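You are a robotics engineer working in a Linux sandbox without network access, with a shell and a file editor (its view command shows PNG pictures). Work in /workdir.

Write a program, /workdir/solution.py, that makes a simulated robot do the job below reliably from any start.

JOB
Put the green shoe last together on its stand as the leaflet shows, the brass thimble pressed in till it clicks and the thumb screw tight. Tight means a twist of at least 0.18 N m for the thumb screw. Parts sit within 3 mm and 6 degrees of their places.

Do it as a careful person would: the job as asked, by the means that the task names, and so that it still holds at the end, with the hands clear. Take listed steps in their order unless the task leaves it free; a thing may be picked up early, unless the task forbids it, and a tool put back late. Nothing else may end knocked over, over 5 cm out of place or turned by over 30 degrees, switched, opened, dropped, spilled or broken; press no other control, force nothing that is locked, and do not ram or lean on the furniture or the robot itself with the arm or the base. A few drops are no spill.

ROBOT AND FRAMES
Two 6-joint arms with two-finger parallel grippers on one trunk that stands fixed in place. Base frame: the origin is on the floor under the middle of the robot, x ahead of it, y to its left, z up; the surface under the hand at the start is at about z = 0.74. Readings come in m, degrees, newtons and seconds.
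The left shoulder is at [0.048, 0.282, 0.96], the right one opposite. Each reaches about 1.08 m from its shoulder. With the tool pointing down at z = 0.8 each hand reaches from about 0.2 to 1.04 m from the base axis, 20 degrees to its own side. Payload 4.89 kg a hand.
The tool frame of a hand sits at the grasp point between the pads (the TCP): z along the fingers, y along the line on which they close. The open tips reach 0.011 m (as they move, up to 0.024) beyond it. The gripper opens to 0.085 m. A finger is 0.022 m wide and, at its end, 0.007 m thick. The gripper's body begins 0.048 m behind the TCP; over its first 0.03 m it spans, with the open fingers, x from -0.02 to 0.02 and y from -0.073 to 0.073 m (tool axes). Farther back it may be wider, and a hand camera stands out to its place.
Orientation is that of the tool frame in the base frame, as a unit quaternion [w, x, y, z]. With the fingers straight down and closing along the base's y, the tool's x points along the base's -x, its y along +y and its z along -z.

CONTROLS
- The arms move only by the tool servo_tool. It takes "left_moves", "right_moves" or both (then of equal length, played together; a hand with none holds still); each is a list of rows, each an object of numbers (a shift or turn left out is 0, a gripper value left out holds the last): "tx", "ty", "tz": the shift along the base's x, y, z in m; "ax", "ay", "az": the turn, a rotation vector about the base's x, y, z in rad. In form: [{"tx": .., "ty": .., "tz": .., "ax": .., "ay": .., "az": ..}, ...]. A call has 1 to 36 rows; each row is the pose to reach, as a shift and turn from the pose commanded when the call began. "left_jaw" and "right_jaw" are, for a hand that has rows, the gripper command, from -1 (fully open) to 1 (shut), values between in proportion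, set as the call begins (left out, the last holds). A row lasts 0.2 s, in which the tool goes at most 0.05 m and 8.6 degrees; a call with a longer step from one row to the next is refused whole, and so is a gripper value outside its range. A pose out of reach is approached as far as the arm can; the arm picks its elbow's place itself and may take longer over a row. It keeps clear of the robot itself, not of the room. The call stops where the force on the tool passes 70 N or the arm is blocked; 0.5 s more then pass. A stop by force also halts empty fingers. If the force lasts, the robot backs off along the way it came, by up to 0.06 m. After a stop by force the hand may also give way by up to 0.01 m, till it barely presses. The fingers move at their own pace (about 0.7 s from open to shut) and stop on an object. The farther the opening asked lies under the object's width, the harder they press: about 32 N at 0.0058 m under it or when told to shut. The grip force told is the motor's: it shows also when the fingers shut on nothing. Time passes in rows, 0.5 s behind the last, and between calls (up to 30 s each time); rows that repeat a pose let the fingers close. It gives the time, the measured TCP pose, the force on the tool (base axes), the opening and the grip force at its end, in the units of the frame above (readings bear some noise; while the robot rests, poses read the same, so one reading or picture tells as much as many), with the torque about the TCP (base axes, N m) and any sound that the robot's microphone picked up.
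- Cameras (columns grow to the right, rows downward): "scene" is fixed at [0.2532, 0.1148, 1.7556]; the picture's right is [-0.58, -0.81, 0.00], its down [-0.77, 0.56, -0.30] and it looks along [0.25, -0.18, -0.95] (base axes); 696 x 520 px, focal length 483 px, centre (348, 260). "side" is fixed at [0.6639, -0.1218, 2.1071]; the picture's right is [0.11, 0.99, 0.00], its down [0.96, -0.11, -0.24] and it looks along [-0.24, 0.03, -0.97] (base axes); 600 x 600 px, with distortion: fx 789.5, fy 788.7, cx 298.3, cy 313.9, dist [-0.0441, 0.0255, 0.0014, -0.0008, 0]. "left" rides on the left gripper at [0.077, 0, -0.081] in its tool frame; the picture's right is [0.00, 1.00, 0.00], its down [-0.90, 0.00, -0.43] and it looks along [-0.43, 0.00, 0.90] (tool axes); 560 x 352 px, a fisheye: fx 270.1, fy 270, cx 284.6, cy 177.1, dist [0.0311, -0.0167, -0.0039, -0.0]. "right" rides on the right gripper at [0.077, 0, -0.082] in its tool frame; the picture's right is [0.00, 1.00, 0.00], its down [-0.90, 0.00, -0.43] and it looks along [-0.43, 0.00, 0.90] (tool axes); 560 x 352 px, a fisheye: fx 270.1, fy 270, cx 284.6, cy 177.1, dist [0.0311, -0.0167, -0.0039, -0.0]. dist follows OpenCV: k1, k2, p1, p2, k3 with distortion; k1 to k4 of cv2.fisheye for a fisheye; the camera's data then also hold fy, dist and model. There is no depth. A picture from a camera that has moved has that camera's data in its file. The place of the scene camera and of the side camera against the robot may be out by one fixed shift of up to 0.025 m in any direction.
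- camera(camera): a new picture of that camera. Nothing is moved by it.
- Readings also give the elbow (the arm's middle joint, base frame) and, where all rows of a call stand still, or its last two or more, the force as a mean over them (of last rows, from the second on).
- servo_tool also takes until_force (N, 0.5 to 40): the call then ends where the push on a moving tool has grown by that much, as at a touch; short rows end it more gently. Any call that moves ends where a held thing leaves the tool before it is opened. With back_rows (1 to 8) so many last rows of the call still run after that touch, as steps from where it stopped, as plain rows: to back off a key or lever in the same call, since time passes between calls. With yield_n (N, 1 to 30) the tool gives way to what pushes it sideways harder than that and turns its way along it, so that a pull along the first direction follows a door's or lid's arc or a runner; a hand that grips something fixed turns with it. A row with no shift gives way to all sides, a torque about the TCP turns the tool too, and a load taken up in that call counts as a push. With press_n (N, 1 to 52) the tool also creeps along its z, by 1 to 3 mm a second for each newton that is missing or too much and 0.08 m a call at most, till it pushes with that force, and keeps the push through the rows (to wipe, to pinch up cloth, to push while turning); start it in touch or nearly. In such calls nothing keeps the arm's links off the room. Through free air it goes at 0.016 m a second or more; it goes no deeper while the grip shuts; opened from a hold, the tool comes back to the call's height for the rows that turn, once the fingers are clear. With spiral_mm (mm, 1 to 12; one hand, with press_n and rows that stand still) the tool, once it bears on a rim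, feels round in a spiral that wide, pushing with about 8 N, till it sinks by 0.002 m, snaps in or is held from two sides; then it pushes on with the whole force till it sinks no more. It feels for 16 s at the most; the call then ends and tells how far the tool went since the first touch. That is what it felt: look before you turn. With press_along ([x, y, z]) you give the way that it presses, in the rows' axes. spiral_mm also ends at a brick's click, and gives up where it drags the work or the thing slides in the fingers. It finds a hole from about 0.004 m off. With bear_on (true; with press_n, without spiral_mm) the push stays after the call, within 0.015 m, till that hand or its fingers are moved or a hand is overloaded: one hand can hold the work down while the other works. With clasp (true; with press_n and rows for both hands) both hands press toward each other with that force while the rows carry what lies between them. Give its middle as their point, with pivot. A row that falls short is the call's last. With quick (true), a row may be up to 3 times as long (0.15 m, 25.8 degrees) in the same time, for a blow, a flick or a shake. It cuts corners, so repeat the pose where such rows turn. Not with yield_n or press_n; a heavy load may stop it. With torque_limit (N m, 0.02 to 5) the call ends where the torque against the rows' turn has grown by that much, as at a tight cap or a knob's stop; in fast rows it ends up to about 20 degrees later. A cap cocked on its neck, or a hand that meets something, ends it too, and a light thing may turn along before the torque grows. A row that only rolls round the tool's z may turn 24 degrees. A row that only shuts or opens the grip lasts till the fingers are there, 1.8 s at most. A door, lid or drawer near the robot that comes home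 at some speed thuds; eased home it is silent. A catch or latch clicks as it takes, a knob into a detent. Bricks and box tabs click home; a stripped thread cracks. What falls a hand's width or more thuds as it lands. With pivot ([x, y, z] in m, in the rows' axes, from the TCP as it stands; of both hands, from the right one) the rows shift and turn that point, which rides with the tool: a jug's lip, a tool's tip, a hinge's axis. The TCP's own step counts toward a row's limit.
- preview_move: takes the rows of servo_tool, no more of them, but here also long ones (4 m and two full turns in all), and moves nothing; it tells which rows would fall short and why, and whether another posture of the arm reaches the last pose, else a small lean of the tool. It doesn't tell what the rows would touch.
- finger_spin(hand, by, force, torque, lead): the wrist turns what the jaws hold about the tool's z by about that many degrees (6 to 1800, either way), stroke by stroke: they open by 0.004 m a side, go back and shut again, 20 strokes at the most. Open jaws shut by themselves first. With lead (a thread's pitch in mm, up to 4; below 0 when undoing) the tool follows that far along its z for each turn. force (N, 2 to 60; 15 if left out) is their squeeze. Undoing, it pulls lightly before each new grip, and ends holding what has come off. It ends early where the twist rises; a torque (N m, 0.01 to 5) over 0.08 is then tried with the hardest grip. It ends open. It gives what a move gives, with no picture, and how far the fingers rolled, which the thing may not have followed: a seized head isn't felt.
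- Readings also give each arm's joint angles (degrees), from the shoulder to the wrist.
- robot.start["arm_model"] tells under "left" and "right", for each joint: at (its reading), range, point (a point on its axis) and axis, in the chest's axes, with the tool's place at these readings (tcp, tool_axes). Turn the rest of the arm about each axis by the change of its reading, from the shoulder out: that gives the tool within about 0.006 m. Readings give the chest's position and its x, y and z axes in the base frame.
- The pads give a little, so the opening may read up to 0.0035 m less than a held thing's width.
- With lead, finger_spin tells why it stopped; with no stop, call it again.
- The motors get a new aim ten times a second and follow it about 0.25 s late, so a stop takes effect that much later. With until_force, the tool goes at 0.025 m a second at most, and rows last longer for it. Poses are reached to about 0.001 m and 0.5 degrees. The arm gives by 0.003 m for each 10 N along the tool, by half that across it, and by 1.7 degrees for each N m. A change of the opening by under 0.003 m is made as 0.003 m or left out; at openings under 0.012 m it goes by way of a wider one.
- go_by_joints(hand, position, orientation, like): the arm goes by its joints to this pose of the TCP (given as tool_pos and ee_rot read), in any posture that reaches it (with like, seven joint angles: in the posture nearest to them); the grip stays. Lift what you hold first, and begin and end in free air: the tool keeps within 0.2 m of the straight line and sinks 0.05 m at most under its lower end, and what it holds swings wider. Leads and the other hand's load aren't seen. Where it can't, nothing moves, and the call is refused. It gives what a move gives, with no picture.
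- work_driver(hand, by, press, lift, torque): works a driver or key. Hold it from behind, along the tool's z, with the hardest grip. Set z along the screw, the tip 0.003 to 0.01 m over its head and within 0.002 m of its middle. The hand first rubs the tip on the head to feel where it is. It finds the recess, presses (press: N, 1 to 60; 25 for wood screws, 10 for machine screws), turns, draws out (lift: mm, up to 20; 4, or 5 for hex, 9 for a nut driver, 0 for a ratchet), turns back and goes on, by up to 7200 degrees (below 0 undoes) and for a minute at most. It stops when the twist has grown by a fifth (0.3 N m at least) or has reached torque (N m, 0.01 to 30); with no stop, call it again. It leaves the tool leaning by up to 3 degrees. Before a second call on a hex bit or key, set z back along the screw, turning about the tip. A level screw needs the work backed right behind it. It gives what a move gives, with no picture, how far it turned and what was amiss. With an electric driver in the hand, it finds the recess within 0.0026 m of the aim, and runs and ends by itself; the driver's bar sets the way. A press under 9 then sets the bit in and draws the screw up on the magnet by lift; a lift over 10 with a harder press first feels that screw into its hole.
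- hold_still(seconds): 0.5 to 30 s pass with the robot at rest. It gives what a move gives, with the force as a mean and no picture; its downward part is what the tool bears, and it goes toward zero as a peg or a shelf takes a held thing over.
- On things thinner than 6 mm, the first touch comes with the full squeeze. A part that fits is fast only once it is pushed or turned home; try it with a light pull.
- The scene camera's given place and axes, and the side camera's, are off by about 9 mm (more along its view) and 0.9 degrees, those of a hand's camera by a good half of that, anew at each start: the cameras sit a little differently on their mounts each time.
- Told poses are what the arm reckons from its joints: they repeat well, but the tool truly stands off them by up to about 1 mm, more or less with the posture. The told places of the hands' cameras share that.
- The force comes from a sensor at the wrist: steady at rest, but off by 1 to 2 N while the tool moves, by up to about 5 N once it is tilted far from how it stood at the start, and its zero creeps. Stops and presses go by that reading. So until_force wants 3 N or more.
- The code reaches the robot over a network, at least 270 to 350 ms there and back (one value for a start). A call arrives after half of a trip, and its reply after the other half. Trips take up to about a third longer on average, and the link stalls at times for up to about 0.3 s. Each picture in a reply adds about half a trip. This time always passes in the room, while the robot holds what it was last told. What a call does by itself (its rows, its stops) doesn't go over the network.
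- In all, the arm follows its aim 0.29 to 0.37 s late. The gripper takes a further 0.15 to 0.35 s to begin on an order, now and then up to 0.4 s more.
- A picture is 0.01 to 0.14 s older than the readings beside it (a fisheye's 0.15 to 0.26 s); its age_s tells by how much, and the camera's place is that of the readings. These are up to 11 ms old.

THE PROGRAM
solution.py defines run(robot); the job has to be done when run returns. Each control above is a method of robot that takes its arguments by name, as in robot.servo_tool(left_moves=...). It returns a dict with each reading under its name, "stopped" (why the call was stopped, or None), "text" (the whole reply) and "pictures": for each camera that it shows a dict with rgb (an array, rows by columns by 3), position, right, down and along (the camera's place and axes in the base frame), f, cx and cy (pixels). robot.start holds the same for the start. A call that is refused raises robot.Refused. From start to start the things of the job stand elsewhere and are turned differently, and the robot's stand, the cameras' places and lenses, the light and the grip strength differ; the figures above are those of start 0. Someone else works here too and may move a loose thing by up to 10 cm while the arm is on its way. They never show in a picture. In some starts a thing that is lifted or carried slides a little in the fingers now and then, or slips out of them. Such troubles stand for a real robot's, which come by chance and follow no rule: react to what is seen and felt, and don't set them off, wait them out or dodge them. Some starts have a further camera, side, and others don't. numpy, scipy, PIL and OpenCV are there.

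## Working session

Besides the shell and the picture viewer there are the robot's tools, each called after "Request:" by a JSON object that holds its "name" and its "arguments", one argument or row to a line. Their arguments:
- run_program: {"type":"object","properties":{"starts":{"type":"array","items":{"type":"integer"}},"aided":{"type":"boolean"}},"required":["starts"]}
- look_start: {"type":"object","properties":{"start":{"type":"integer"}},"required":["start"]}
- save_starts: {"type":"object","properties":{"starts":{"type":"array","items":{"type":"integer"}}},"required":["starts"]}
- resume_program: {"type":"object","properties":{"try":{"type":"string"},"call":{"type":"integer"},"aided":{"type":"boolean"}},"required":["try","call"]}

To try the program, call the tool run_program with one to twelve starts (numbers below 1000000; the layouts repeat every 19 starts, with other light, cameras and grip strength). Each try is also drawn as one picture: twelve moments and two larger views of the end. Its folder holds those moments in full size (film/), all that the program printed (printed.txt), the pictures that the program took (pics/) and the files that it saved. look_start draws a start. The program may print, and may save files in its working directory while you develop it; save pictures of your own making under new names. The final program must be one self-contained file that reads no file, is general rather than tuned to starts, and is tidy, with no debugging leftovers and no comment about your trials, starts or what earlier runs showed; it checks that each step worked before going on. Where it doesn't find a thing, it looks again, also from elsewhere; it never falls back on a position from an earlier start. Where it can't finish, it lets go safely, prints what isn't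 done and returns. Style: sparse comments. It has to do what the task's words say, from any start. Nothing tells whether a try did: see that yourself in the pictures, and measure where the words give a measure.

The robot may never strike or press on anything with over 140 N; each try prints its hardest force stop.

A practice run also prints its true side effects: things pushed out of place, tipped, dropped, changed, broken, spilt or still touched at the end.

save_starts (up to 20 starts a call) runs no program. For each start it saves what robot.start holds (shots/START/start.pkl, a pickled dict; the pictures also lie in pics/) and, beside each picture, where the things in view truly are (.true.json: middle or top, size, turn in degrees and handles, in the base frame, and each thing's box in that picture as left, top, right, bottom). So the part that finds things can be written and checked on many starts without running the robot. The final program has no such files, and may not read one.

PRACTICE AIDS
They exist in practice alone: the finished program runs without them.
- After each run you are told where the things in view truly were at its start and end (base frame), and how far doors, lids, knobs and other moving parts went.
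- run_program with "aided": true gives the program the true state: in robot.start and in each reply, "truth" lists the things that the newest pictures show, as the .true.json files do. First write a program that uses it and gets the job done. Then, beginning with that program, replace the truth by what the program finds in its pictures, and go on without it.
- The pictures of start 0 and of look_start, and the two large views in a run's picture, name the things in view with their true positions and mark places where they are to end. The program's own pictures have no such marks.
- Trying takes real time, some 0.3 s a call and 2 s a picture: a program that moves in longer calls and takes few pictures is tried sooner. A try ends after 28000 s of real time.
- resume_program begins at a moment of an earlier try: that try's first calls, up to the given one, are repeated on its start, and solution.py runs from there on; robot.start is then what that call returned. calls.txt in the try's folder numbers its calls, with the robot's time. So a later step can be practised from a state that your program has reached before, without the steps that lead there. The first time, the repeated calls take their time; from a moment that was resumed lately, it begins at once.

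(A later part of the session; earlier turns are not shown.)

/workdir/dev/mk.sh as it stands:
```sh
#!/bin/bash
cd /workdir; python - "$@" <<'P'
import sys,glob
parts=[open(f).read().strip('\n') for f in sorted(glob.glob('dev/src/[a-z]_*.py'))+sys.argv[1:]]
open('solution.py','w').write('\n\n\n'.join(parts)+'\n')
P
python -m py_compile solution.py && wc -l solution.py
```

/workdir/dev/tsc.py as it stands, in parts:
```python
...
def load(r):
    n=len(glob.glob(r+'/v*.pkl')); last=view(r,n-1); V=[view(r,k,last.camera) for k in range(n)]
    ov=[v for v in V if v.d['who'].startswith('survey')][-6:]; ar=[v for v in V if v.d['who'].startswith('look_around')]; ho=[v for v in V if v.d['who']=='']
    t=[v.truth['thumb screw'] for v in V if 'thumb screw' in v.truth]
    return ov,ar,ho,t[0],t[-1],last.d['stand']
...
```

View /workdir/runs/042_start138/film.png

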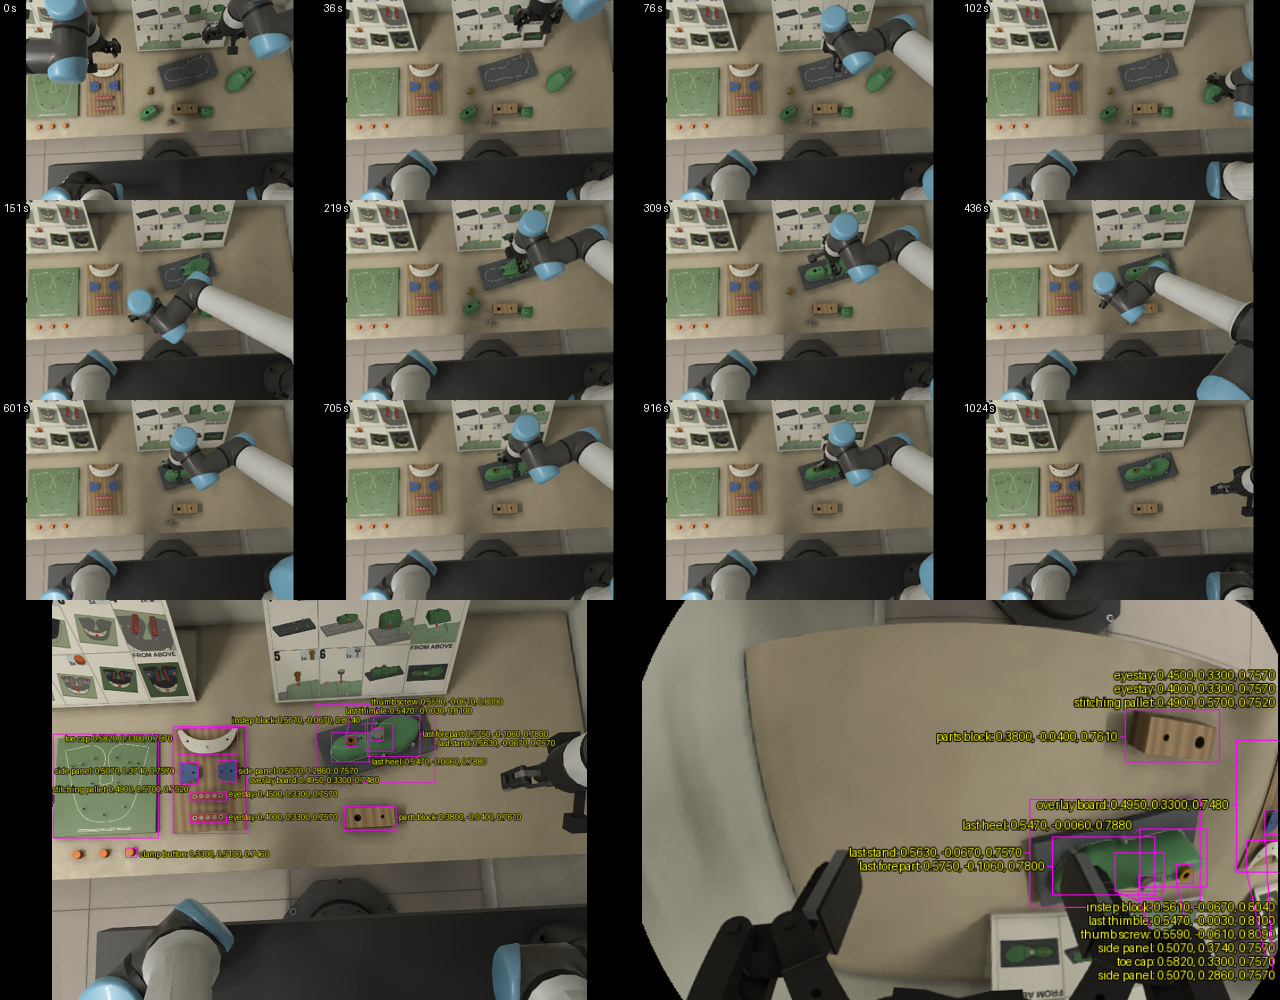

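View /workdir/runs/042_start137/film.png

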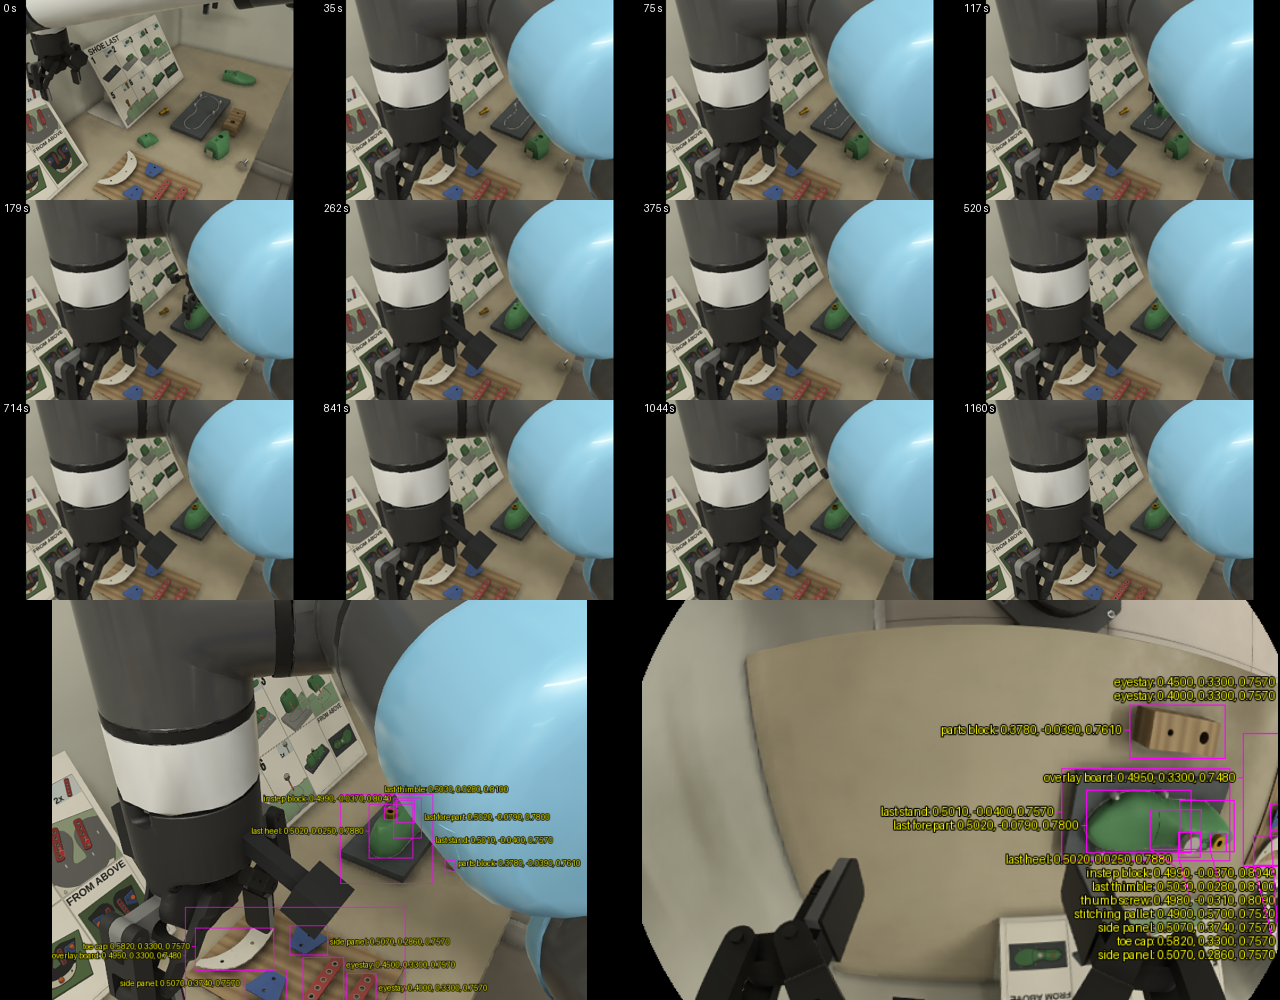

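```bash
cd /workdir; cp solution.py dev/final_042.py; cat dev/hooks.py | head -90; cat dev/lg.sh dev/cn.sh; ls runs/042_start138/pics | wc -l; ls runs/042_start138/pics | head -4; awk '{print $4}' runs/042_start138/calls.txt | sort | uniq -c; grep -v -E "servo_tool$|camera$|preview_move$" runs/042_start138/calls.txt | cut -c1-200 | head -50
```

```text
# ---- development hooks
import pickle, sys, time
np.set_printoptions(suppress=True, linewidth=200, precision=2)
TN={STAND:'last stand',FOREPART:'last forepart',HEEL:'last heel',INSTEP:'instep block',THIMBLE:'last thimble',SCREW:'thumb screw'}
_LOG=open('log.txt','w',buffering=1); _print=print
def log(*a): _print(*a,file=_LOG)
def print(*a): log(">>>",*a); (str(a[0])[:7]=="Trouble") or _print(*a)
def six(a,b): return (difference(a,b)/np.repeat([MM,DEG],3)).round(1)
def who(n=2):
    f=sys._getframe(n); o=[]
    while f and len(o)<2:
        if 'self' in f.f_locals and isinstance(f.f_locals['self'],Job) and f.f_code.co_name[0]!='<': o.append(f.f_code.co_name)
        f=f.f_back
    return '<'.join(o)
_N=[0]; _J=[None]
def _look(self):
    _J[0]=self
    r=self.robot.camera(camera="right"); picture=r["pictures"]["right"]
    v=View(self.camera, picture, self.arm.pose, self.arm.gap, self.stand); v.n=_N[0]; _N[0]+=1; v.truth=r.get('truth')
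    pickle.dump(dict(pic=picture,hand=v.hand,gap=v.gap,mount=self.camera.mount,colour=self.camera.table_colour,truth=r.get('truth'),who=who(),stand=self.stand,placed={k.name:p for k,p in self.placed.items()},load=self.load and self.load.name,grip=self.grip,overview=[o.n for o in self.overview if hasattr(o,'n')]),open(f'v{v.n:03d}.pkl','wb'))
    x=''
    if self.load and r.get('truth'):
        for t in r['truth']:
            if t['name']==TN[self.load]: x=f"true in hand {(carry(inv(v.hand),t['centre'])*1e3).round(1)} tilt {t['tilt']} yaw-hand {wrap(t['yaw']-tool_yaw(v.hand)):.0f}"
    if x or not who().startswith(('survey','calib','insp','look_ar')): log(f'  look {v.n} {who()} {x}')
    return v
Job.look=_look
def _notes(l): return [x[:200] for x in l['text'].split('\n') if not x.startswith(('left_','right_','chest','clock','right joints','left joints')) and 'as much as was asked' not in x]
_follow=Arm.follow
def follow(self,poses,gap=None,**o):
    r=_follow(self,poses,gap,**o); l=self.reply; t=_notes(l)
    if (o and (not r or 'press_n' in o)) or t or not r or (gap==0 and len(poses)==6): log(f"  {l['clock']:.0f}s {who()} {list(o.values())[:1]}{' spiral' if 'spiral_mm' in o else ''} ok={r} off={six(self.pose,poses[-1])[:3]} z={self.pose[2,3]:.4f} F={self.reading('ft_force')} gap={self.gap}",*t, l['stopped'][:90] if not r and not o else '')
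    return r
Arm.follow=follow
_fit=fit
def fit(shape,views,pose,spread,*a,**k):
    p,q=_fit(shape,views,pose,spread,*a,**k)
    if sys._getframe(1).f_code.co_name not in ('locate','locate_stray','<listcomp>','refit'):
        c=frame(shape.pieces.mean((0,1))); S=_J[0].stand; w=who()
        log(f'  fit {shape.name} {w} share={q:.2f} change={six(inv(pose@c)@p@c,np.eye(4))}', f'on stand={six(inv(S)@p@c,c)}' if w.startswith('insp') else '')
        pickle.dump((shape.name,[v.n for v in views],pose,p,q),open('fits.pkl','ab'))
    return p,q
_refit=refit
def refit(shape,views,pose,*a,**k):
    p,q=_refit(shape,views,pose,*a,**k); c=frame(shape.pieces.mean((0,1))); S=_J[0].stand; w=who()
    log(f'  fit {shape.name} {w} share={q:.2f} change={six(inv(pose@c)@p@c,np.eye(4))}', f'on stand={six(inv(S)@p@c,c)}' if w.startswith('insp') else '')
    pickle.dump((shape.name,[v.n for v in views],pose,p,q),open('fits.pkl','ab')); return p,q
_locate=locate
def locate(shape,views,centre,radius,*a,**k):
    p,q=_locate(shape,views,centre,radius,*a,**k); log(f'  locate {shape.name} sure={q:.2f} at {(shape.spot(p)*1e3).round(1)} yaw {shape.yaw(p):.1f} moved {norm(shape.spot(p)-centre)*1e3:.0f}')
    pickle.dump((shape.name,[v.n for v in views],p,p,q),open('fits.pkl','ab')); return p,q
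_search=search
def search(shape,views,region,*a,**k):
    f=_search(shape,views,region,*a,**k); log(f'  search {shape.name}',[(round(float(s),2),(shape.spot(p)[:2]*1e3).round().tolist()) for s,p in f[:4]]); return f
_fwl=fit_white_line
def fit_white_line(views,stand,*a,**k):
    p,q=_fwl(views,stand,*a,**k); log(f'  line share={q:.2f} at {(p[:3,3]*1e3).round(1)} yaw {STAND.yaw(p):.1f} mount {six(views[0].camera.mount,np.eye(4))}'); return p,q
def _wrap(name):
    f=getattr(Job,name)
    def g(self,*a,**k):
        r=f(self,*a,**k); log(f'  {name} ->',np.round(float(r),4)); return r
    setattr(Job,name,g)
for _n in ('head_height','lower_home'): _wrap(_n)
_crowding=crowding
def crowding(*a):
    c=_crowding(*a)
    if sys._getframe(1).f_code.co_name=='handy_grasp': log(f'  crowding {c:.1f} yaw {tool_yaw(a[0]):.0f}')
    return c
_grasps=grasps
def grasps(shape,pose,*a):
    t=time.process_time(); o=_grasps(shape,pose,*a)
    log(f'  grasps {shape.name} n={len(o)} {time.process_time()-t:.1f}s',[(round(float(c)),round(float(tool_yaw(h))),round(float(np.arccos(np.clip(-h[2,2],-1,1))/DEG)),round(float(w*1e3))) for c,h,w in o[:4]]); return o
_id=identify
def identify(shape,views,point,*a):
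    p,q=_id(shape,views,point,*a); log(f'  identify {shape.name} sure={q:.2f} middle {(carry(p,shape.middle)*1e3).round(1)} tilt {np.arccos(np.clip(p[2,2],-1,1))/DEG:.0f} views {[v.n for v in views]}',*[f"TRUE {t['centre']} tilt {t['tilt']}" for t in views[-1].truth or [] if t['name']==TN[shape]])
    pickle.dump((shape.name,[v.n for v in views],p,p,q),open('fits.pkl','ab')); return p,q
_sp=stray_points
def stray_points(shape,views,region,near,*a,**k):
    o=_sp(shape,views,region,near,*a,**k); log(f'  stray_points {shape.name} near {(near*1e3).round()}',[(x*1e3).round().tolist() for x in o[:3]]); return o
_te=table_edges
def table_edges(v):
    o=_te(v); log('  edges',np.round(o,3)); return o
_fl=Job.free_lane
def free_lane(self,spot,enough):
    t=time.process_time(); o=_fl(self,spot,enough); log(f'  lane from {(spot[:2]*1e3).round()} to {(o.lane[:2,3]*1e3).round()} yaw {heading(o.lane[:3,0]):.0f} room {self.room(o.lane[None,:3,3])[0]:.3f} hands {len(o.hands)} {time.process_time()-t:.1f}s'); return o
Job.free_lane=free_lane
class _Robot:
    def __init__(s,r): s.r=r
#!/bin/bash
# compact log: lg.sh RUN [pattern]
python - "$@" <<'P'
import sys,re,glob
r=glob.glob(f'/workdir/runs/{sys.argv[1]}')+glob.glob(f'/workdir/runs/{sys.argv[1]}*'); L=open(r[0]+'/log.txt').read().split('\n')
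pat=sys.argv[2] if len(sys.argv)>2 else '.'; lo=int(sys.argv[3]) if len(sys.argv)>3 else 0; hi=int(sys.argv[4]) if len(sys.argv)>4 else 9999
out=[]; k=0; last=-1
while k<len(L):
    l=L[k]
    m=re.match(r'  look (\d+)',l)
    if m: last=int(m[1])
    if re.match(r'  fit .* watch_load',l):
        g=[l]
        while k+1<len(L) and re.match(r'  fit .* watch_load',L[k+1]): k+=1; g.append(L[k])
        b=max(g,key=lambda x:float(re.search(r'share=(\S+)',x)[1]))
        if out and out[-1][1].startswith('  look'): out[-1][1]+=' | '+b[b.index('share'):]
    elif re.match(r'  look \d+ \S+ $',l) and 'watch' not in l or l.startswith(('  line','  lies_handy -> 1')) : pass
    else: out.append([last,l])
    k+=1
for n,l in out:
    if re.search(pat,l) and lo<=n<=hi: print(re.sub(r'\s+',' ',l).replace('true in hand','T').replace('watch_load','w').replace('ok=True ','').replace('ok=False','STOP').replace('stopped in row','row')[:170])
P
#!/bin/bash
grep camera /workdir/runs/$1*/calls.txt | sed -n "$(($2+1))p"
204
000_left.json
000_left.png
000_right.json
000_right.png
     98 camera
      3 finger_spin
     34 preview_move
    246 servo_tool
329 782.8 s finger_spin
337 870.2 s finger_spin
344 916.5 s finger_spin
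```

```bash
cd /workdir; grep -v -E "servo_tool$|camera$|preview_move$" runs/042_start137/calls.txt | cut -c1-200 | head -50; grep -n -B14 -A3 "isn't in its hole" runs/041_start120/printed.txt | cut -c1-260
```

```text
394 958.0 s finger_spin
401 1043.9 s finger_spin
408 1089.3 s finger_spin
```

```bash
cd /workdir; dev/lg.sh 041_start120 . 52 75 | head -70; ls runs/042_start138/pics | grep png | tr '\n' ' ' | cut -c1-1800
```

```text
 locate thumb screw sure=0.62 at [ 390.1 -199.3 740. ] yaw -134.5 moved 0
 crowding 0.0 yaw -134
 lane from [ 390. -199.] to [ 372. -272.] yaw 125 room 0.095 hands 719 0.2s
 grasps thumb screw n=630 0.5s [(-5, 46, 0, 26), (-5, 26, 0, 28), (-3, 46, 0, 26), (-2, 26, 0, 28)]
 442s close_on<reach_for [] off=[0. 0. 0.] z=0.7667 F=[0.2, 0.0, 0.1] gap=0.0251 
 453s put_down<lay_out [4] STOP off=[-0.3 0.6 1.7] z=0.7665 F=[0.0, 0.4, 0.3] gap=0.0251 
 locate thumb screw sure=0.69 at [ 371. -273.2 740. ] yaw 120.6 moved 2
 crowding 0.0 yaw 121
 485s close_on<take_pin [] off=[0. 0.1 0. ] z=0.7689 F=[1.0, -0.1, 1.3] gap=0.0251 
 500s set_pin<tighten_screw [4] STOP off=[ 0.1 0.2 32.9] z=0.8812 F=[2.8, 0.5, 0.2] gap=0.0251 
 503s set_pin<tighten_screw [8] off=[-0.3 0.5 -0.2] z=0.8810 F=[2.1, -0.7, 7.6] gap=0.0251 
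 517s set_pin<tighten_screw [8] spiral STOP off=[ 7.2 1.3 -28.7] z=0.8523 F=[2.4, -0.3, -0.2] gap=0.0251 the right tool went since the first touch: [0.007, 0.001, -0.0286
>>> Trouble: the thumb screw isn't in its hole
 fit stand inspect<work share=1.00 change=[ 0.1 0.1 -2.1 0.1 0. 0. ] on stand=[ 0.1 0.1 -2.1 0.1 0. 0. ]
 fit forepart inspect<work share=0.83 change=[-1.1 0.7 -0.1 -0.2 -0.1 -1.2] on stand=[-1.3 1.7 0.6 -0.3 -0.1 -1.9]
 fit heel inspect<work share=0.85 change=[-0.3 -0.9 0.1 -0. -0. 0.7] on stand=[-2.2 0.4 1.5 -0.2 0. -0.2]
 fit instep block inspect<work share=1.00 change=[-3.9 -0.5 -0.1 -0. -0. -0.6] on stand=[-3.5 0.6 0.2 0. -0. -0.9]
 stray_points thumb screw near [547. -37. 820.] [[632.0, 76.0, 750.0], [564.0, 60.0, 830.0], [672.0, -52.0, 750.0]]
 stray_points thumb screw near [632. 76. 750.] [[636.0, 76.0, 750.0], [556.0, 64.0, 846.0]]
 identify thumb screw sure=0.88 middle [634.1 78.1 765. ] tilt 180 views [70, 71, 72, 73, 74]
 crowding 316.7 yaw 0
 lane from [634. 78.] to [392. 108.] yaw 55 room 0.064 hands 633 0.2s
 grasps thumb screw n=630 0.4s [(77, 0, 30, 10), (80, 0, 30, 10), (80, 0, 30, 6), (83, 0, 30, 6)]
 623s close_on<reach_for [] off=[0. 0. 0.] z=0.7832 F=[-1.8, 0.9, 0.1] gap=0.0051 
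 633s put_down<lay_out [4] STOP off=[ 0.1 -0.1 5.9] z=0.7887 F=[0.1, 0.7, -0.5] gap=0.0051 
000_left.png 000_right.png 000_scene.png 000_side.png 006_right.png 009_right.png 011_right.png 014_right.png 016_right.png 019_right.png 021_right.png 025_right.png 028_right.png 030_right.png 033_right.png 035_right.png 038_right.png 041_right.png 043_right.png 046_right.png 048_right.png 051_right.png 053_right.png 059_right.png 063_right.png 069_right.png 073_right.png 077_right.png 085_right.png 091_right.png 095_right.png 099_right.png 105_right.png 108_right.png 115_right.png 118_right.png 120_right.png 122_right.png 124_right.png 127_right.png 129_right.png 132_right.png 135_right.png 140_right.png 144_right.png 147_right.png 150_right.png 154_right.png 157_right.png 163_right.png 166_right.png 169_right.png 175_right.png 181_right.png 185_right.png 189_right.png 195_right.png 198_right.png 200_right.png 207_right.png 212_right.png 216_right.png 219_right.png 221_right.png 223_right.png 226_right.png 228_right.png 230_right.png 233_right.png 235_right.png 254_right.png 256_right.png 270_right.png 272_right.png 274_right.png 276_right.png 278_right.png 280_right.png 282_right.png 286_right.png 290_right.png 293_right.png 296_right.png 300_right.png 303_right.png 306_right.png 308_right.png 331_right.png 334_right.png 339_right.png 342_right.png 345_right.png 348_right.png 351_right.png 354_right.png 356_right.png 402_right.png 405_right.png 416_right.png 419_right.png 429_right.png 432_right.png 
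```

```bash
cd /workdir; dev/mk.sh dev/hooks.py; grep -h "set_pin.*spiral" runs/03[3-9]*/log.txt runs/04*/log.txt | cut -c1-140; echo; grep -h "set_pin.*\[4\]" runs/039*/log.txt runs/041*/log.txt | awk '{print $2,$4,$5,$6,$7,$8,$9}' | cut -c1-100 | sort | head -70
```

```text
1717 solution.py
  478s set_pin<tighten_screw [8] spiral ok=False off=[  0.3   1.7 -27.8] z=0.8474 F=[-2.0, 2.5, 2.6] gap=0.0261 the right tool went since th
  444s set_pin<press_thimble [8] spiral ok=False off=[  1.1  -0.9 -16.4] z=0.8424 F=[2.1, -1.9, 1.9] gap=0.0203 the right tool went since th
  943s set_pin<tighten_screw [8] spiral ok=False off=[  1.   -1.2 -27.8] z=0.8492 F=[0.8, 0.2, 2.2] gap=0.0252 the right tool went since the
  517s set_pin<tighten_screw [8] spiral ok=False off=[  7.2   1.3 -28.7] z=0.8523 F=[2.4, -0.3, -0.2] gap=0.0251 the right tool went since t
  489s set_pin<tighten_screw [8] spiral ok=False off=[ -1.4   0.7 -27.1] z=0.8479 F=[-0.2, -1.2, 0.4] gap=0.0257 the right tool went since t
  437s set_pin<tighten_screw [8] spiral ok=False off=[ -1.5   0.5 -27.6] z=0.8516 F=[1.9, 1.2, 0.7] gap=0.0251 the right tool went since the
  458s set_pin<tighten_screw [8] spiral ok=False off=[  0.2  -0.7 -28. ] z=0.8492 F=[0.1, 1.2, 0.4] gap=0.0252 the right tool went since the

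set_pin<press_thimble ok=False off=[ 0.5 0.2 11.5] z=0.8567
set_pin<press_thimble ok=False off=[-0.5 0.4 11.9] z=0.8570 F=[-0.5,
set_pin<tighten_screw ok=False off=[ 0. -0.2 1. ]
set_pin<tighten_screw ok=False off=[ 0.1 -0.3 1.1] z=0.8491
set_pin<tighten_screw ok=False off=[ 0.1 0.2 32.9] z=0.8812
set_pin<tighten_screw ok=False off=[ 0.2 -0.1 29.1] z=0.8774
set_pin<tighten_screw ok=False off=[ 0.5 -0.1 1.2] z=0.8503
set_pin<tighten_screw ok=False off=[ 0.6 -0.3 27.9] z=0.8752
set_pin<tighten_screw ok=False off=[-0.1 0.2 1. ] z=0.8487
set_pin<tighten_screw ok=False off=[-0.2 -0.1 31. ] z=0.8796
set_pin<tighten_screw ok=False off=[-0.2 0.2 27.8] z=0.8772 F=[0.7,
set_pin<tighten_screw ok=False off=[-1.4 0.2 0.4] z=0.8489 F=[-1.8,
set_pin<tighten_screw ok=False off=[0.1 0.2 0.7] z=0.8486 F=[0.3,
set_pin<tighten_screw ok=False off=[0.8 0.5 2.9] z=0.8509 F=[0.0,
```

Request:
{"name": "run_program", "arguments": {
  "starts": [137,138],
  "aided": true
}}

```text
start 137: the program ran to its end; ended at 796 s after 277 calls; force stops 0; side effects: none; picture: runs/043_start137/film.png
truly, at the start (base frame, m): last stand middle [0.501, -0.04, 0.757], turned 179.0 degrees; last forepart middle [0.467, -0.363, 0.762], turned 99.0 degrees; last heel middle [0.382, 0.1, 0.77], turned -13.0 degrees; instep block middle [0.598, 0.178, 0.753], turned 163.0 degrees; last thimble middle [0.629, 0.023, 0.749], turned -22.0 degrees; thumb screw middle [0.294, 0.115, 0.749], turned -146.0 degrees; leaflet middle [0.783, 0.57, 0.873], turned -90.0 degrees; toe cap middle [0.582, 0.33, 0.757], turned -90.0 degrees; side panel middle [0.507, 0.374, 0.757], turned 90.0 degrees; side panel middle [0.507, 0.286, 0.757], turned -90.0 degrees; overlay board middle [0.495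, 0.33, 0.748], turned -90.0 degrees; eyestay middle [0.45, 0.33, 0.757], turned 0.0 degrees; leaflet middle [0.784, -0.04, 0.873], turned -90.0 degrees; stitching pallet middle [0.49, 0.57, 0.752], turned -90.0 degrees; eyestay middle [0.4, 0.33, 0.757], turned 0.0 degrees
truly, at the end (base frame, m): last stand middle [0.501, -0.04, 0.757], turned 179.0 degrees; last forepart middle [0.502, -0.08, 0.78], turned 179.0 degrees; last heel middle [0.503, 0.024, 0.788], turned 179.0 degrees; instep block middle [0.5, -0.038, 0.804], turned 180.0 degrees; last thimble middle [0.503, 0.027, 0.81], turned 94.0 degrees; thumb screw middle [0.499, -0.033, 0.809], turned 76.0 degrees; clamp button middle [0.33, 0.51, 0.746], turned -90.0 degrees; stitching pallet middle [0.49, 0.57, 0.752], turned -90.0 degrees; parts block middle [0.38, -0.04, 0.761], turned -90.0 degrees; side panel middle [0.507, 0.374, 0.757], turned 90.0 degrees; eyestay middle [0.4, 0.33, 0.757], turned 0.0 degrees; eyestay middle [0.45, 0.33, 0.757], turned 0.0 degrees; overlay board middle [0.495, 0.33, 0.748], turned -90.0 degrees; toe cap middle [0.582, 0.33, 0.757], turned -90.0 degrees; mesh vamp middle [0.49, 0.82, 0.759], turned -90.0 degrees; side panel middle [0.507, 0.286, 0.757], turned -90.0 degrees
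The last is put together.

start 138: the program ran to its end; ended at 1020 s after 384 calls; force stops 0; side effects: none; picture: runs/043_start138/film.png
truly, at the start (base frame, m): last stand middle [0.563, -0.067, 0.757], turned -166.0 degrees; last forepart middle [0.508, -0.307, 0.762], turned 33.0 degrees; last heel middle [0.37, 0.127, 0.77], turned -147.0 degrees; instep block middle [0.366, -0.143, 0.753], turned 171.0 degrees; last thimble middle [0.476, 0.113, 0.749], turned -112.0 degrees; thumb screw middle [0.32, 0.014, 0.749], turned -167.0 degrees; leaflet middle [0.774, -0.042, 0.873], turned -89.0 degrees; side panel middle [0.507, 0.286, 0.757], turned -90.0 degrees; toe cap middle [0.582, 0.33, 0.757], turned -90.0 degrees; side panel middle [0.507, 0.374, 0.757], turned 90.0 degrees; eyestay middle [0.45, 0.33, 0.757], turned 0.0 degrees; overlay board middle [0.495, 0.33, 0.748], turned -90.0 degrees; eyestay middle [0.4, 0.33, 0.757], turned 0.0 degrees; parts block middle [0.38, -0.04, 0.761], turned -90.0 degrees; stitching pallet middle [0.49, 0.57, 0.752], turned -90.0 degrees; leaflet middle [0.784, 0.57, 0.873], turned -90.0 degrees
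truly, at the end (base frame, m): last stand middle [0.563, -0.067, 0.757], turned -166.0 degrees; last forepart middle [0.576, -0.105, 0.78], turned -166.0 degrees; last heel middle [0.547, -0.004, 0.788], turned -165.0 degrees; instep block middle [0.561, -0.066, 0.804], turned -165.0 degrees; last thimble middle [0.546, -0.001, 0.81], turned -102.0 degrees; thumb screw middle [0.559, -0.06, 0.809], turned 117.0 degrees; clamp button middle [0.33, 0.51, 0.746], turned -90.0 degrees; stitching pallet middle [0.49, 0.57, 0.752], turned -90.0 degrees; parts block middle [0.38, -0.04, 0.761], turned -90.0 degrees; side panel middle [0.507, 0.374, 0.757], turned 90.0 degrees; eyestay middle [0.4, 0.33, 0.757], turned 0.0 degrees; eyestay middle [0.45, 0.33, 0.757], turned 0.0 degrees; overlay board middle [0.495, 0.33, 0.748], turned -90.0 degrees; toe cap middle [0.582, 0.33, 0.757], turned -90.0 degrees; mesh vamp middle [0.49, 0.82, 0.759], turned -90.0 degrees; side panel middle [0.507, 0.286, 0.757], turned -90.0 degrees
The last is put together.
```

```bash
cd /workdir; dev/lg.sh 043_start138 'Trouble|STOP|left the|bears|set_pin|take_pin|identify|grasps' | cut -c1-200 | tail -32; echo; dev/lg.sh 043_start137 'Trouble|set_pin|take_pin|screw'; sed -n 215,262p runs/042_start137/calls.txt | tr '\n' ';'
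```

```text
 226s convey<fit_part [] STOP off=[-82.8 -28.7 -1.1] z=0.8557 F=[-0.4, 0.3, -0.3] gap=0.01 row 11 (right hand): the held thing left the tool; the commanded pose is now th
>>> Trouble: the hand was stopped: row 11 (right hand): the held thing left the tool; the commanded pose is now the measured one
 identify instep block sure=0.98 middle [ 441.7 -207.9 754.2] tilt 0 views [45, 46, 47, 48, 49] TRUE [0.442, -0.207, 0.753] tilt 0
 344s lower_home<g [10] spiral STOP off=[ 0.7 -0.6 -5.1] z=0.8152 F=[0.4, 0.8, 1.2] gap=0.0456 the right tool went since the first touch: [0.0005, -0.0004, -0.0051] row 6
 grasps thimble n=756 0.4s [(-2, 158, 0, 20), (-2, 178, 0, 22), (1, 158, 0, 20), (1, 178, 0, 22)]
 458s close_on<take_pin [] off=[-0.1 -0.1 0.1] z=0.7675 F=[1.5, 0.7, -0.9] gap=0.0208 
 462s convey<set_pin [] STOP off=[-80.3 114.9 -47.3] z=0.8282 F=[1.4, 0.7, -1.6] gap=0.0 row 5 (right hand): the held thing left the tool; the commanded pose is now the m
>>> Trouble: the hand was stopped: row 5 (right hand): the held thing left the tool; the commanded pose is now the measured one
 identify thimble sure=0.91 middle [472.7 228.4 749.4] tilt 82 views [76, 77, 78, 79, 80] TRUE [0.473, 0.229, 0.749] tilt 82
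 grasps thimble n=819 0.4s [(321, 59, 45, 37), (402, 59, 15, 37), (402, 59, 15, 37), (406, 59, 0, 37)]
 604s close_on<take_pin [] off=[-0.1 0.1 0. ] z=0.7676 F=[1.8, 0.3, -1.3] gap=0.0204 
 709s close_on<take_pin [] off=[-0.1 0. 0.1] z=0.7691 F=[1.3, 0.4, -0.8] gap=0.026 

 311s close_on<take_pin [] off=[-0.1 0. 0.1] z=0.7678 F=[0.3, -0.8, 2.0] gap=0.0208 
 search thumb screw [(0.21, [692.0, 5.0]), (0.2, [293.0, 115.0]), (0.19, [691.0, 136.0]), (0.18, [691.0, 133.0])]
 locate thumb screw sure=0.62 at [294.6 115.7 740. ] yaw 82.3 moved 1
 locate thumb screw sure=0.53 at [293.7 115.4 740. ] yaw 80.8 moved 1
 grasps thumb screw n=630 0.4s [(46, 41, 15, 27), (46, 171, 15, 52), (46, -9, 15, 52), (48, 41, 30, 27)]
 locate thumb screw sure=0.56 at [372.2 105.6 740. ] yaw 104.7 moved 2
 456s close_on<take_pin [] off=[-0.1 0. 0.1] z=0.7689 F=[-0.6, -1.4, -1.0] gap=0.0256 
 494s close_on<tighten_screw [] off=[-0.1 0.1 0. ] z=0.8527 F=[-0.4, 0.7, 0.5] gap=0.0256 
 580s close_on<tighten_screw [] off=[ 0. -0.1 0.1] z=0.8500 F=[0.0, -0.9, 0.7] gap=0.0256 
 665s close_on<tighten_screw [] off=[0.1 0.1 0.3] z=0.8475 F=[-0.2, -0.2, 0.7] gap=0.0256 
215 479.6 s servo_tool;216 481.2 s servo_tool;217 482.7 s servo_tool;218 484.9 s servo_tool;219 491.9 s servo_tool;220 494.6 s servo_tool;221 496.6 s servo_tool;222 498.2 s servo_tool;223 502.0 s servo_tool;224 507.6 s servo_tool;225 509.4 s servo_tool;226 514.5 s servo_tool;227 517.0 s servo_tool;228 517.5 s camera;229 520.0 s servo_tool;230 520.4 s camera;231 523.0 s servo_tool;232 523.3 s camera;233 526.1 s servo_tool;234 526.6 s camera;235 529.4 s servo_tool;236 529.8 s camera;237 532.6 s servo_tool;238 532.9 s camera;239 535.9 s servo_tool;240 536.3 s camera;241 541.1 s servo_tool;242 541.5 s camera;243 546.5 s servo_tool;244 549.7 s servo_tool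;245 550.0 s camera;246 551.8 s preview_move;247 554.6 s servo_tool;248 555.0 s camera;249 555.6 s preview_move;250 559.0 s servo_tool;251 559.4 s camera;252 559.9 s preview_move;253 563.7 s servo_tool;254 564.1 s camera;255 564.6 s preview_move;256 568.4 s servo_tool;257 568.7 s camera;258 569.4 s preview_move;259 572.8 s servo_tool;260 573.2 s camera;261 578.8 s preview_move;262 579.7 s preview_move;
```

```bash
cd /workdir; sed -n 196,228p runs/042_start137/calls.txt | awk '{printf "%s:%s:%s ", $1,$2,substr($4,1,3)}'; echo; sed -n 186,262p runs/042_start138/calls.txt | awk '{printf "%s:%s:%s ", $1,$2,substr($4,1,3)}'; echo; cat > /tmp/m.py <<'P'
import sys,glob,json,cv2,numpy as np
run=sys.argv[1]; ims=[]
for n in sys.argv[2:]:
    f=f'/workdir/runs/{run}/pics/{int(n):03d}_right'
    im=cv2.imread(f+'.png'); j=json.load(open(f+'.json'))
    cv2.putText(im,n+' '+str(np.round(j['position'],2)),(5,20),0,0.6,(0,0,255),2); ims.append(im)
while len(ims)%3: ims.append(0*ims[0])
cv2.imwrite('/workdir/view/a.png',np.vstack([np.hstack(ims[i:i+3]) for i in range(0,len(ims),3)]))
P
python /tmp/m.py 042_start138 212 216 221 235 254 256 270 286 300; ls runs/042_start137/pics | grep png | tr '\n' ' ' | sed 's/_right.png//g'
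```

```text
196:433.1:ser 197:436.5:ser 198:439.1:ser 199:442.0:ser 200:444.0:ser 201:446.4:ser 202:446.8:pre 203:451.0:ser 204:451.3:cam 205:455.3:ser 206:455.6:cam 207:456.6:pre 208:461.0:ser 209:462.6:ser 210:465.1:ser 211:467.9:ser 212:470.2:ser 213:476.2:ser 214:478.0:ser 215:479.6:ser 216:481.2:ser 217:482.7:ser 218:484.9:ser 219:491.9:ser 220:494.6:ser 221:496.6:ser 222:498.2:ser 223:502.0:ser 224:507.6:ser 225:509.4:ser 226:514.5:ser 227:517.0:ser 228:517.5:cam 
186:386.7:cam 187:389.6:ser 188:389.9:cam 189:393.1:ser 190:393.4:cam 191:396.7:ser 192:397.1:cam 193:398.2:pre 194:403.6:ser 195:404.0:cam 196:408.1:ser 197:408.4:cam 198:409.5:pre 199:409.8:pre 200:410.9:pre 201:415.7:ser 202:419.0:ser 203:422.4:ser 204:426.5:ser 205:429.3:ser 206:431.6:ser 207:436.4:ser 208:439.4:ser 209:442.2:ser 210:444.3:ser 211:446.7:ser 212:447.1:pre 213:451.6:ser 214:451.9:cam 215:456.0:ser 216:456.3:cam 217:457.4:pre 218:461.2:ser 219:462.9:ser 220:465.1:ser 221:467.8:ser 222:470.0:ser 223:471.7:ser 224:475.4:ser 225:478.1:ser 226:482.9:ser 227:485.6:ser 228:485.9:cam 229:489.0:ser 230:489.4:cam 231:492.2:ser 232:492.6:cam 233:495.4:ser 234:495.8:cam 235:498.6:ser 236:498.9:cam 237:502.0:ser 238:502.4:cam 239:507.0:ser 240:507.4:cam 241:512.5:ser 242:515.8:ser 243:516.1:cam 244:517.9:pre 245:522.8:ser 246:526.2:ser 247:526.6:cam 248:527.1:pre 249:530.6:ser 250:531.0:cam 251:531.5:pre 252:535.5:ser 253:535.9:cam 254:536.5:pre 255:540.5:ser 256:540.9:cam 257:541.5:pre 258:544.9:ser 259:545.3:cam 260:549.4:pre 261:554.5:ser 262:554.9:cam 
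000_left.png 000 000_scene.png 000_side.png 006 008 011 014 016 019 021 025 028 030 033 035 038 040 043 046 048 051 053 057 064 068 071 078 084 088 092 098 101 105 112 118 122 127 133 136 139 143 146 151 155 158 161 163 165 167 169 173 175 201 205 208 211 214 218 221 224 226 243 245 269 272 274 276 278 280 282 284 288 291 294 297 300 303 320 322 325 328 331 334 338 351 353 355 357 359 361 363 366 370 373 377 380 383 399 401 404 407 422 425 469 472 482 485 
```

View /workdir/view/a.png

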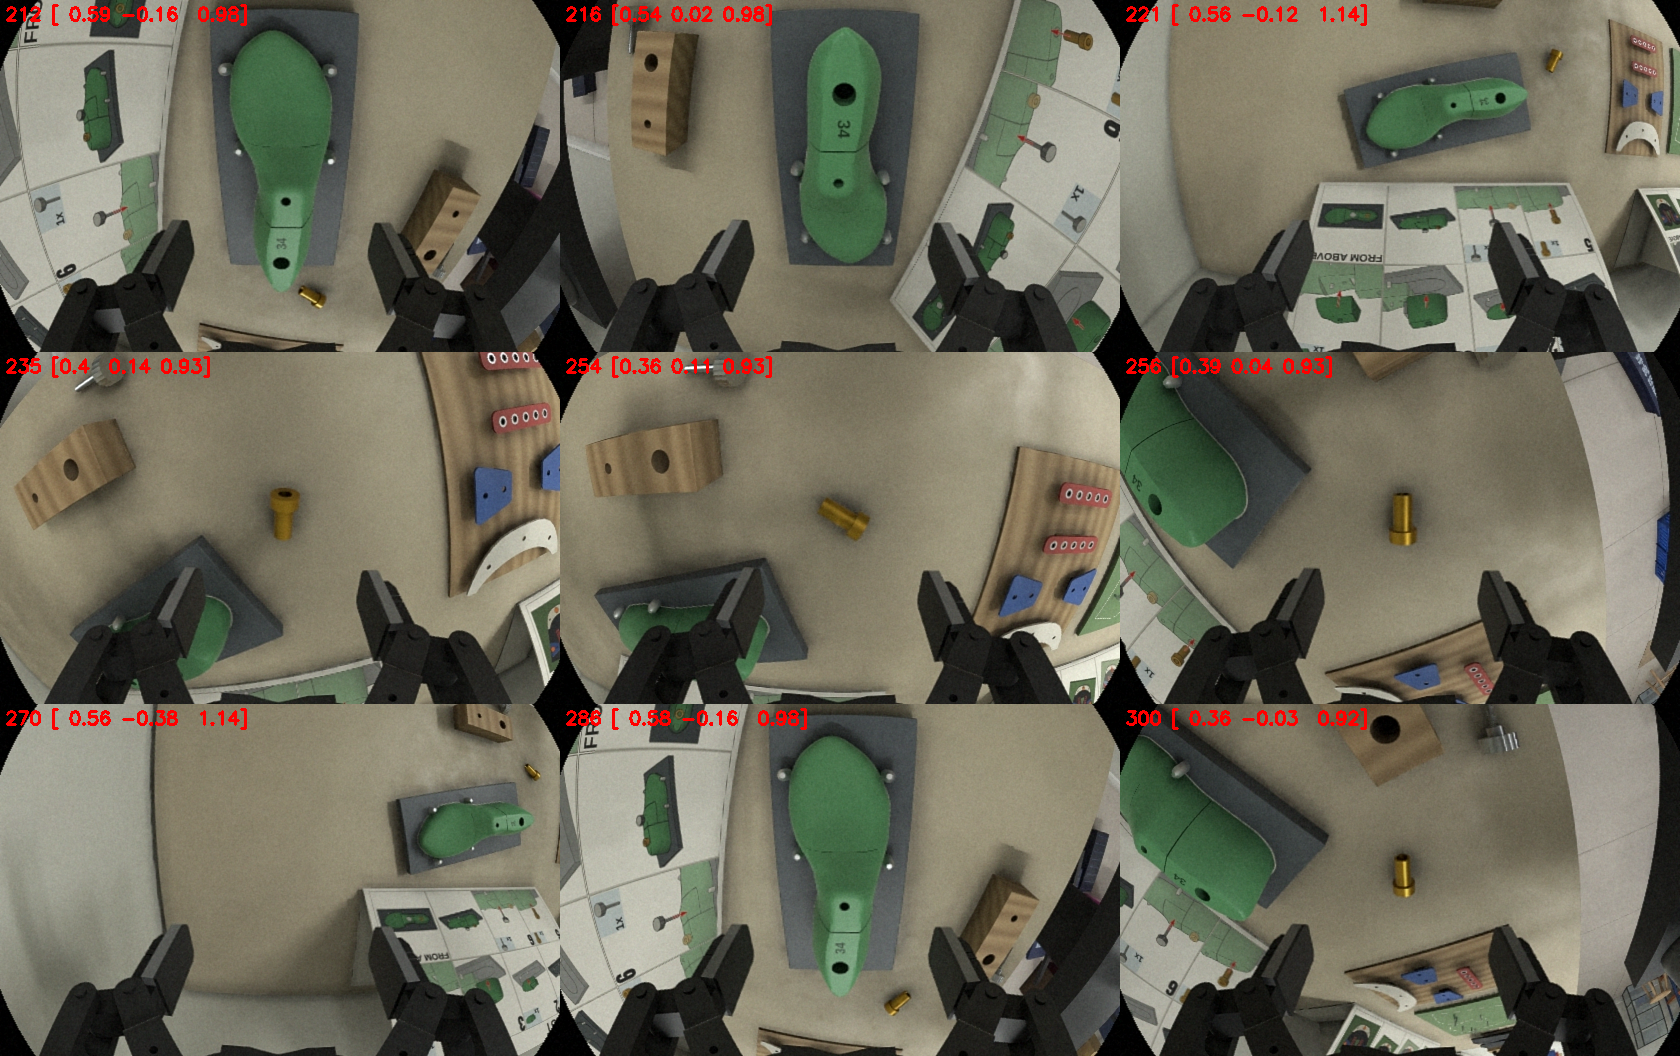

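```bash
cd /workdir; sed -n 262,381p runs/042_start138/calls.txt | awk '{printf "%s:%s:%s ", $1,$2,substr($4,1,3)}'; echo;  python /tmp/m.py 042_start138 331 334 339 342 345 348 351 354 356
```

```text
262:554.9:cam 263:558.9:ser 264:559.3:cam 265:560.3:pre 266:564.1:ser 267:565.8:ser 268:568.2:ser 269:571.1:ser 270:573.3:ser 271:578.4:ser 272:580.3:ser 273:581.9:ser 274:583.6:ser 275:586.4:ser 276:589.0:ser 277:591.1:ser 278:592.5:ser 279:596.0:ser 280:601.2:ser 281:603.8:ser 282:606.5:ser 283:608.3:ser 284:612.7:ser 285:613.2:cam 286:618.2:ser 287:621.5:ser 288:621.9:cam 289:627.4:pre 290:632.3:ser 291:635.8:ser 292:636.1:cam 293:636.7:pre 294:639.8:ser 295:640.1:cam 296:640.7:pre 297:644.8:ser 298:645.1:cam 299:645.7:pre 300:649.8:ser 301:650.1:cam 302:650.7:pre 303:654.1:ser 304:654.5:cam 305:655.8:pre 306:659.9:ser 307:660.2:cam 308:664.3:ser 309:664.7:cam 310:665.8:pre 311:669.4:ser 312:671.0:ser 313:673.5:ser 314:676.3:ser 315:678.6:ser 316:684.1:ser 317:685.9:ser 318:687.7:ser 319:690.0:ser 320:695.0:ser 321:697.6:ser 322:699.7:ser 323:701.3:ser 324:705.2:ser 325:709.2:ser 326:710.9:ser 327:713.6:ser 328:716.2:ser 329:782.8:fin 330:784.6:ser 331:790.1:ser 332:792.2:ser 333:796.5:ser 334:798.1:ser 335:801.0:ser 336:803.7:ser 337:870.2:fin 338:872.1:ser 339:878.5:ser 340:883.1:ser 341:884.8:ser 342:887.8:ser 343:890.7:ser 344:916.5:fin 345:918.4:ser 346:920.6:ser 347:925.2:ser 348:927.0:ser 349:932.5:ser 350:932.9:cam 351:938.1:ser 352:941.4:ser 353:941.8:cam 354:948.0:ser 355:951.5:ser 356:956.3:ser 357:958.9:ser 358:961.0:ser 359:963.5:ser 360:965.6:ser 361:967.6:ser 362:970.7:ser 363:971.0:cam 364:976.1:ser 365:979.3:ser 366:979.7:cam 367:986.1:ser 368:989.4:ser 369:994.2:ser 370:997.1:ser 371:998.7:ser 372:1001.4:ser 373:1003.4:ser 374:1005.4:ser 375:1007.1:ser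 376:1007.5:cam 377:1012.5:ser 378:1015.8:ser 379:1016.1:cam 380:1018.5:ser 381:1023.5:ser 
```

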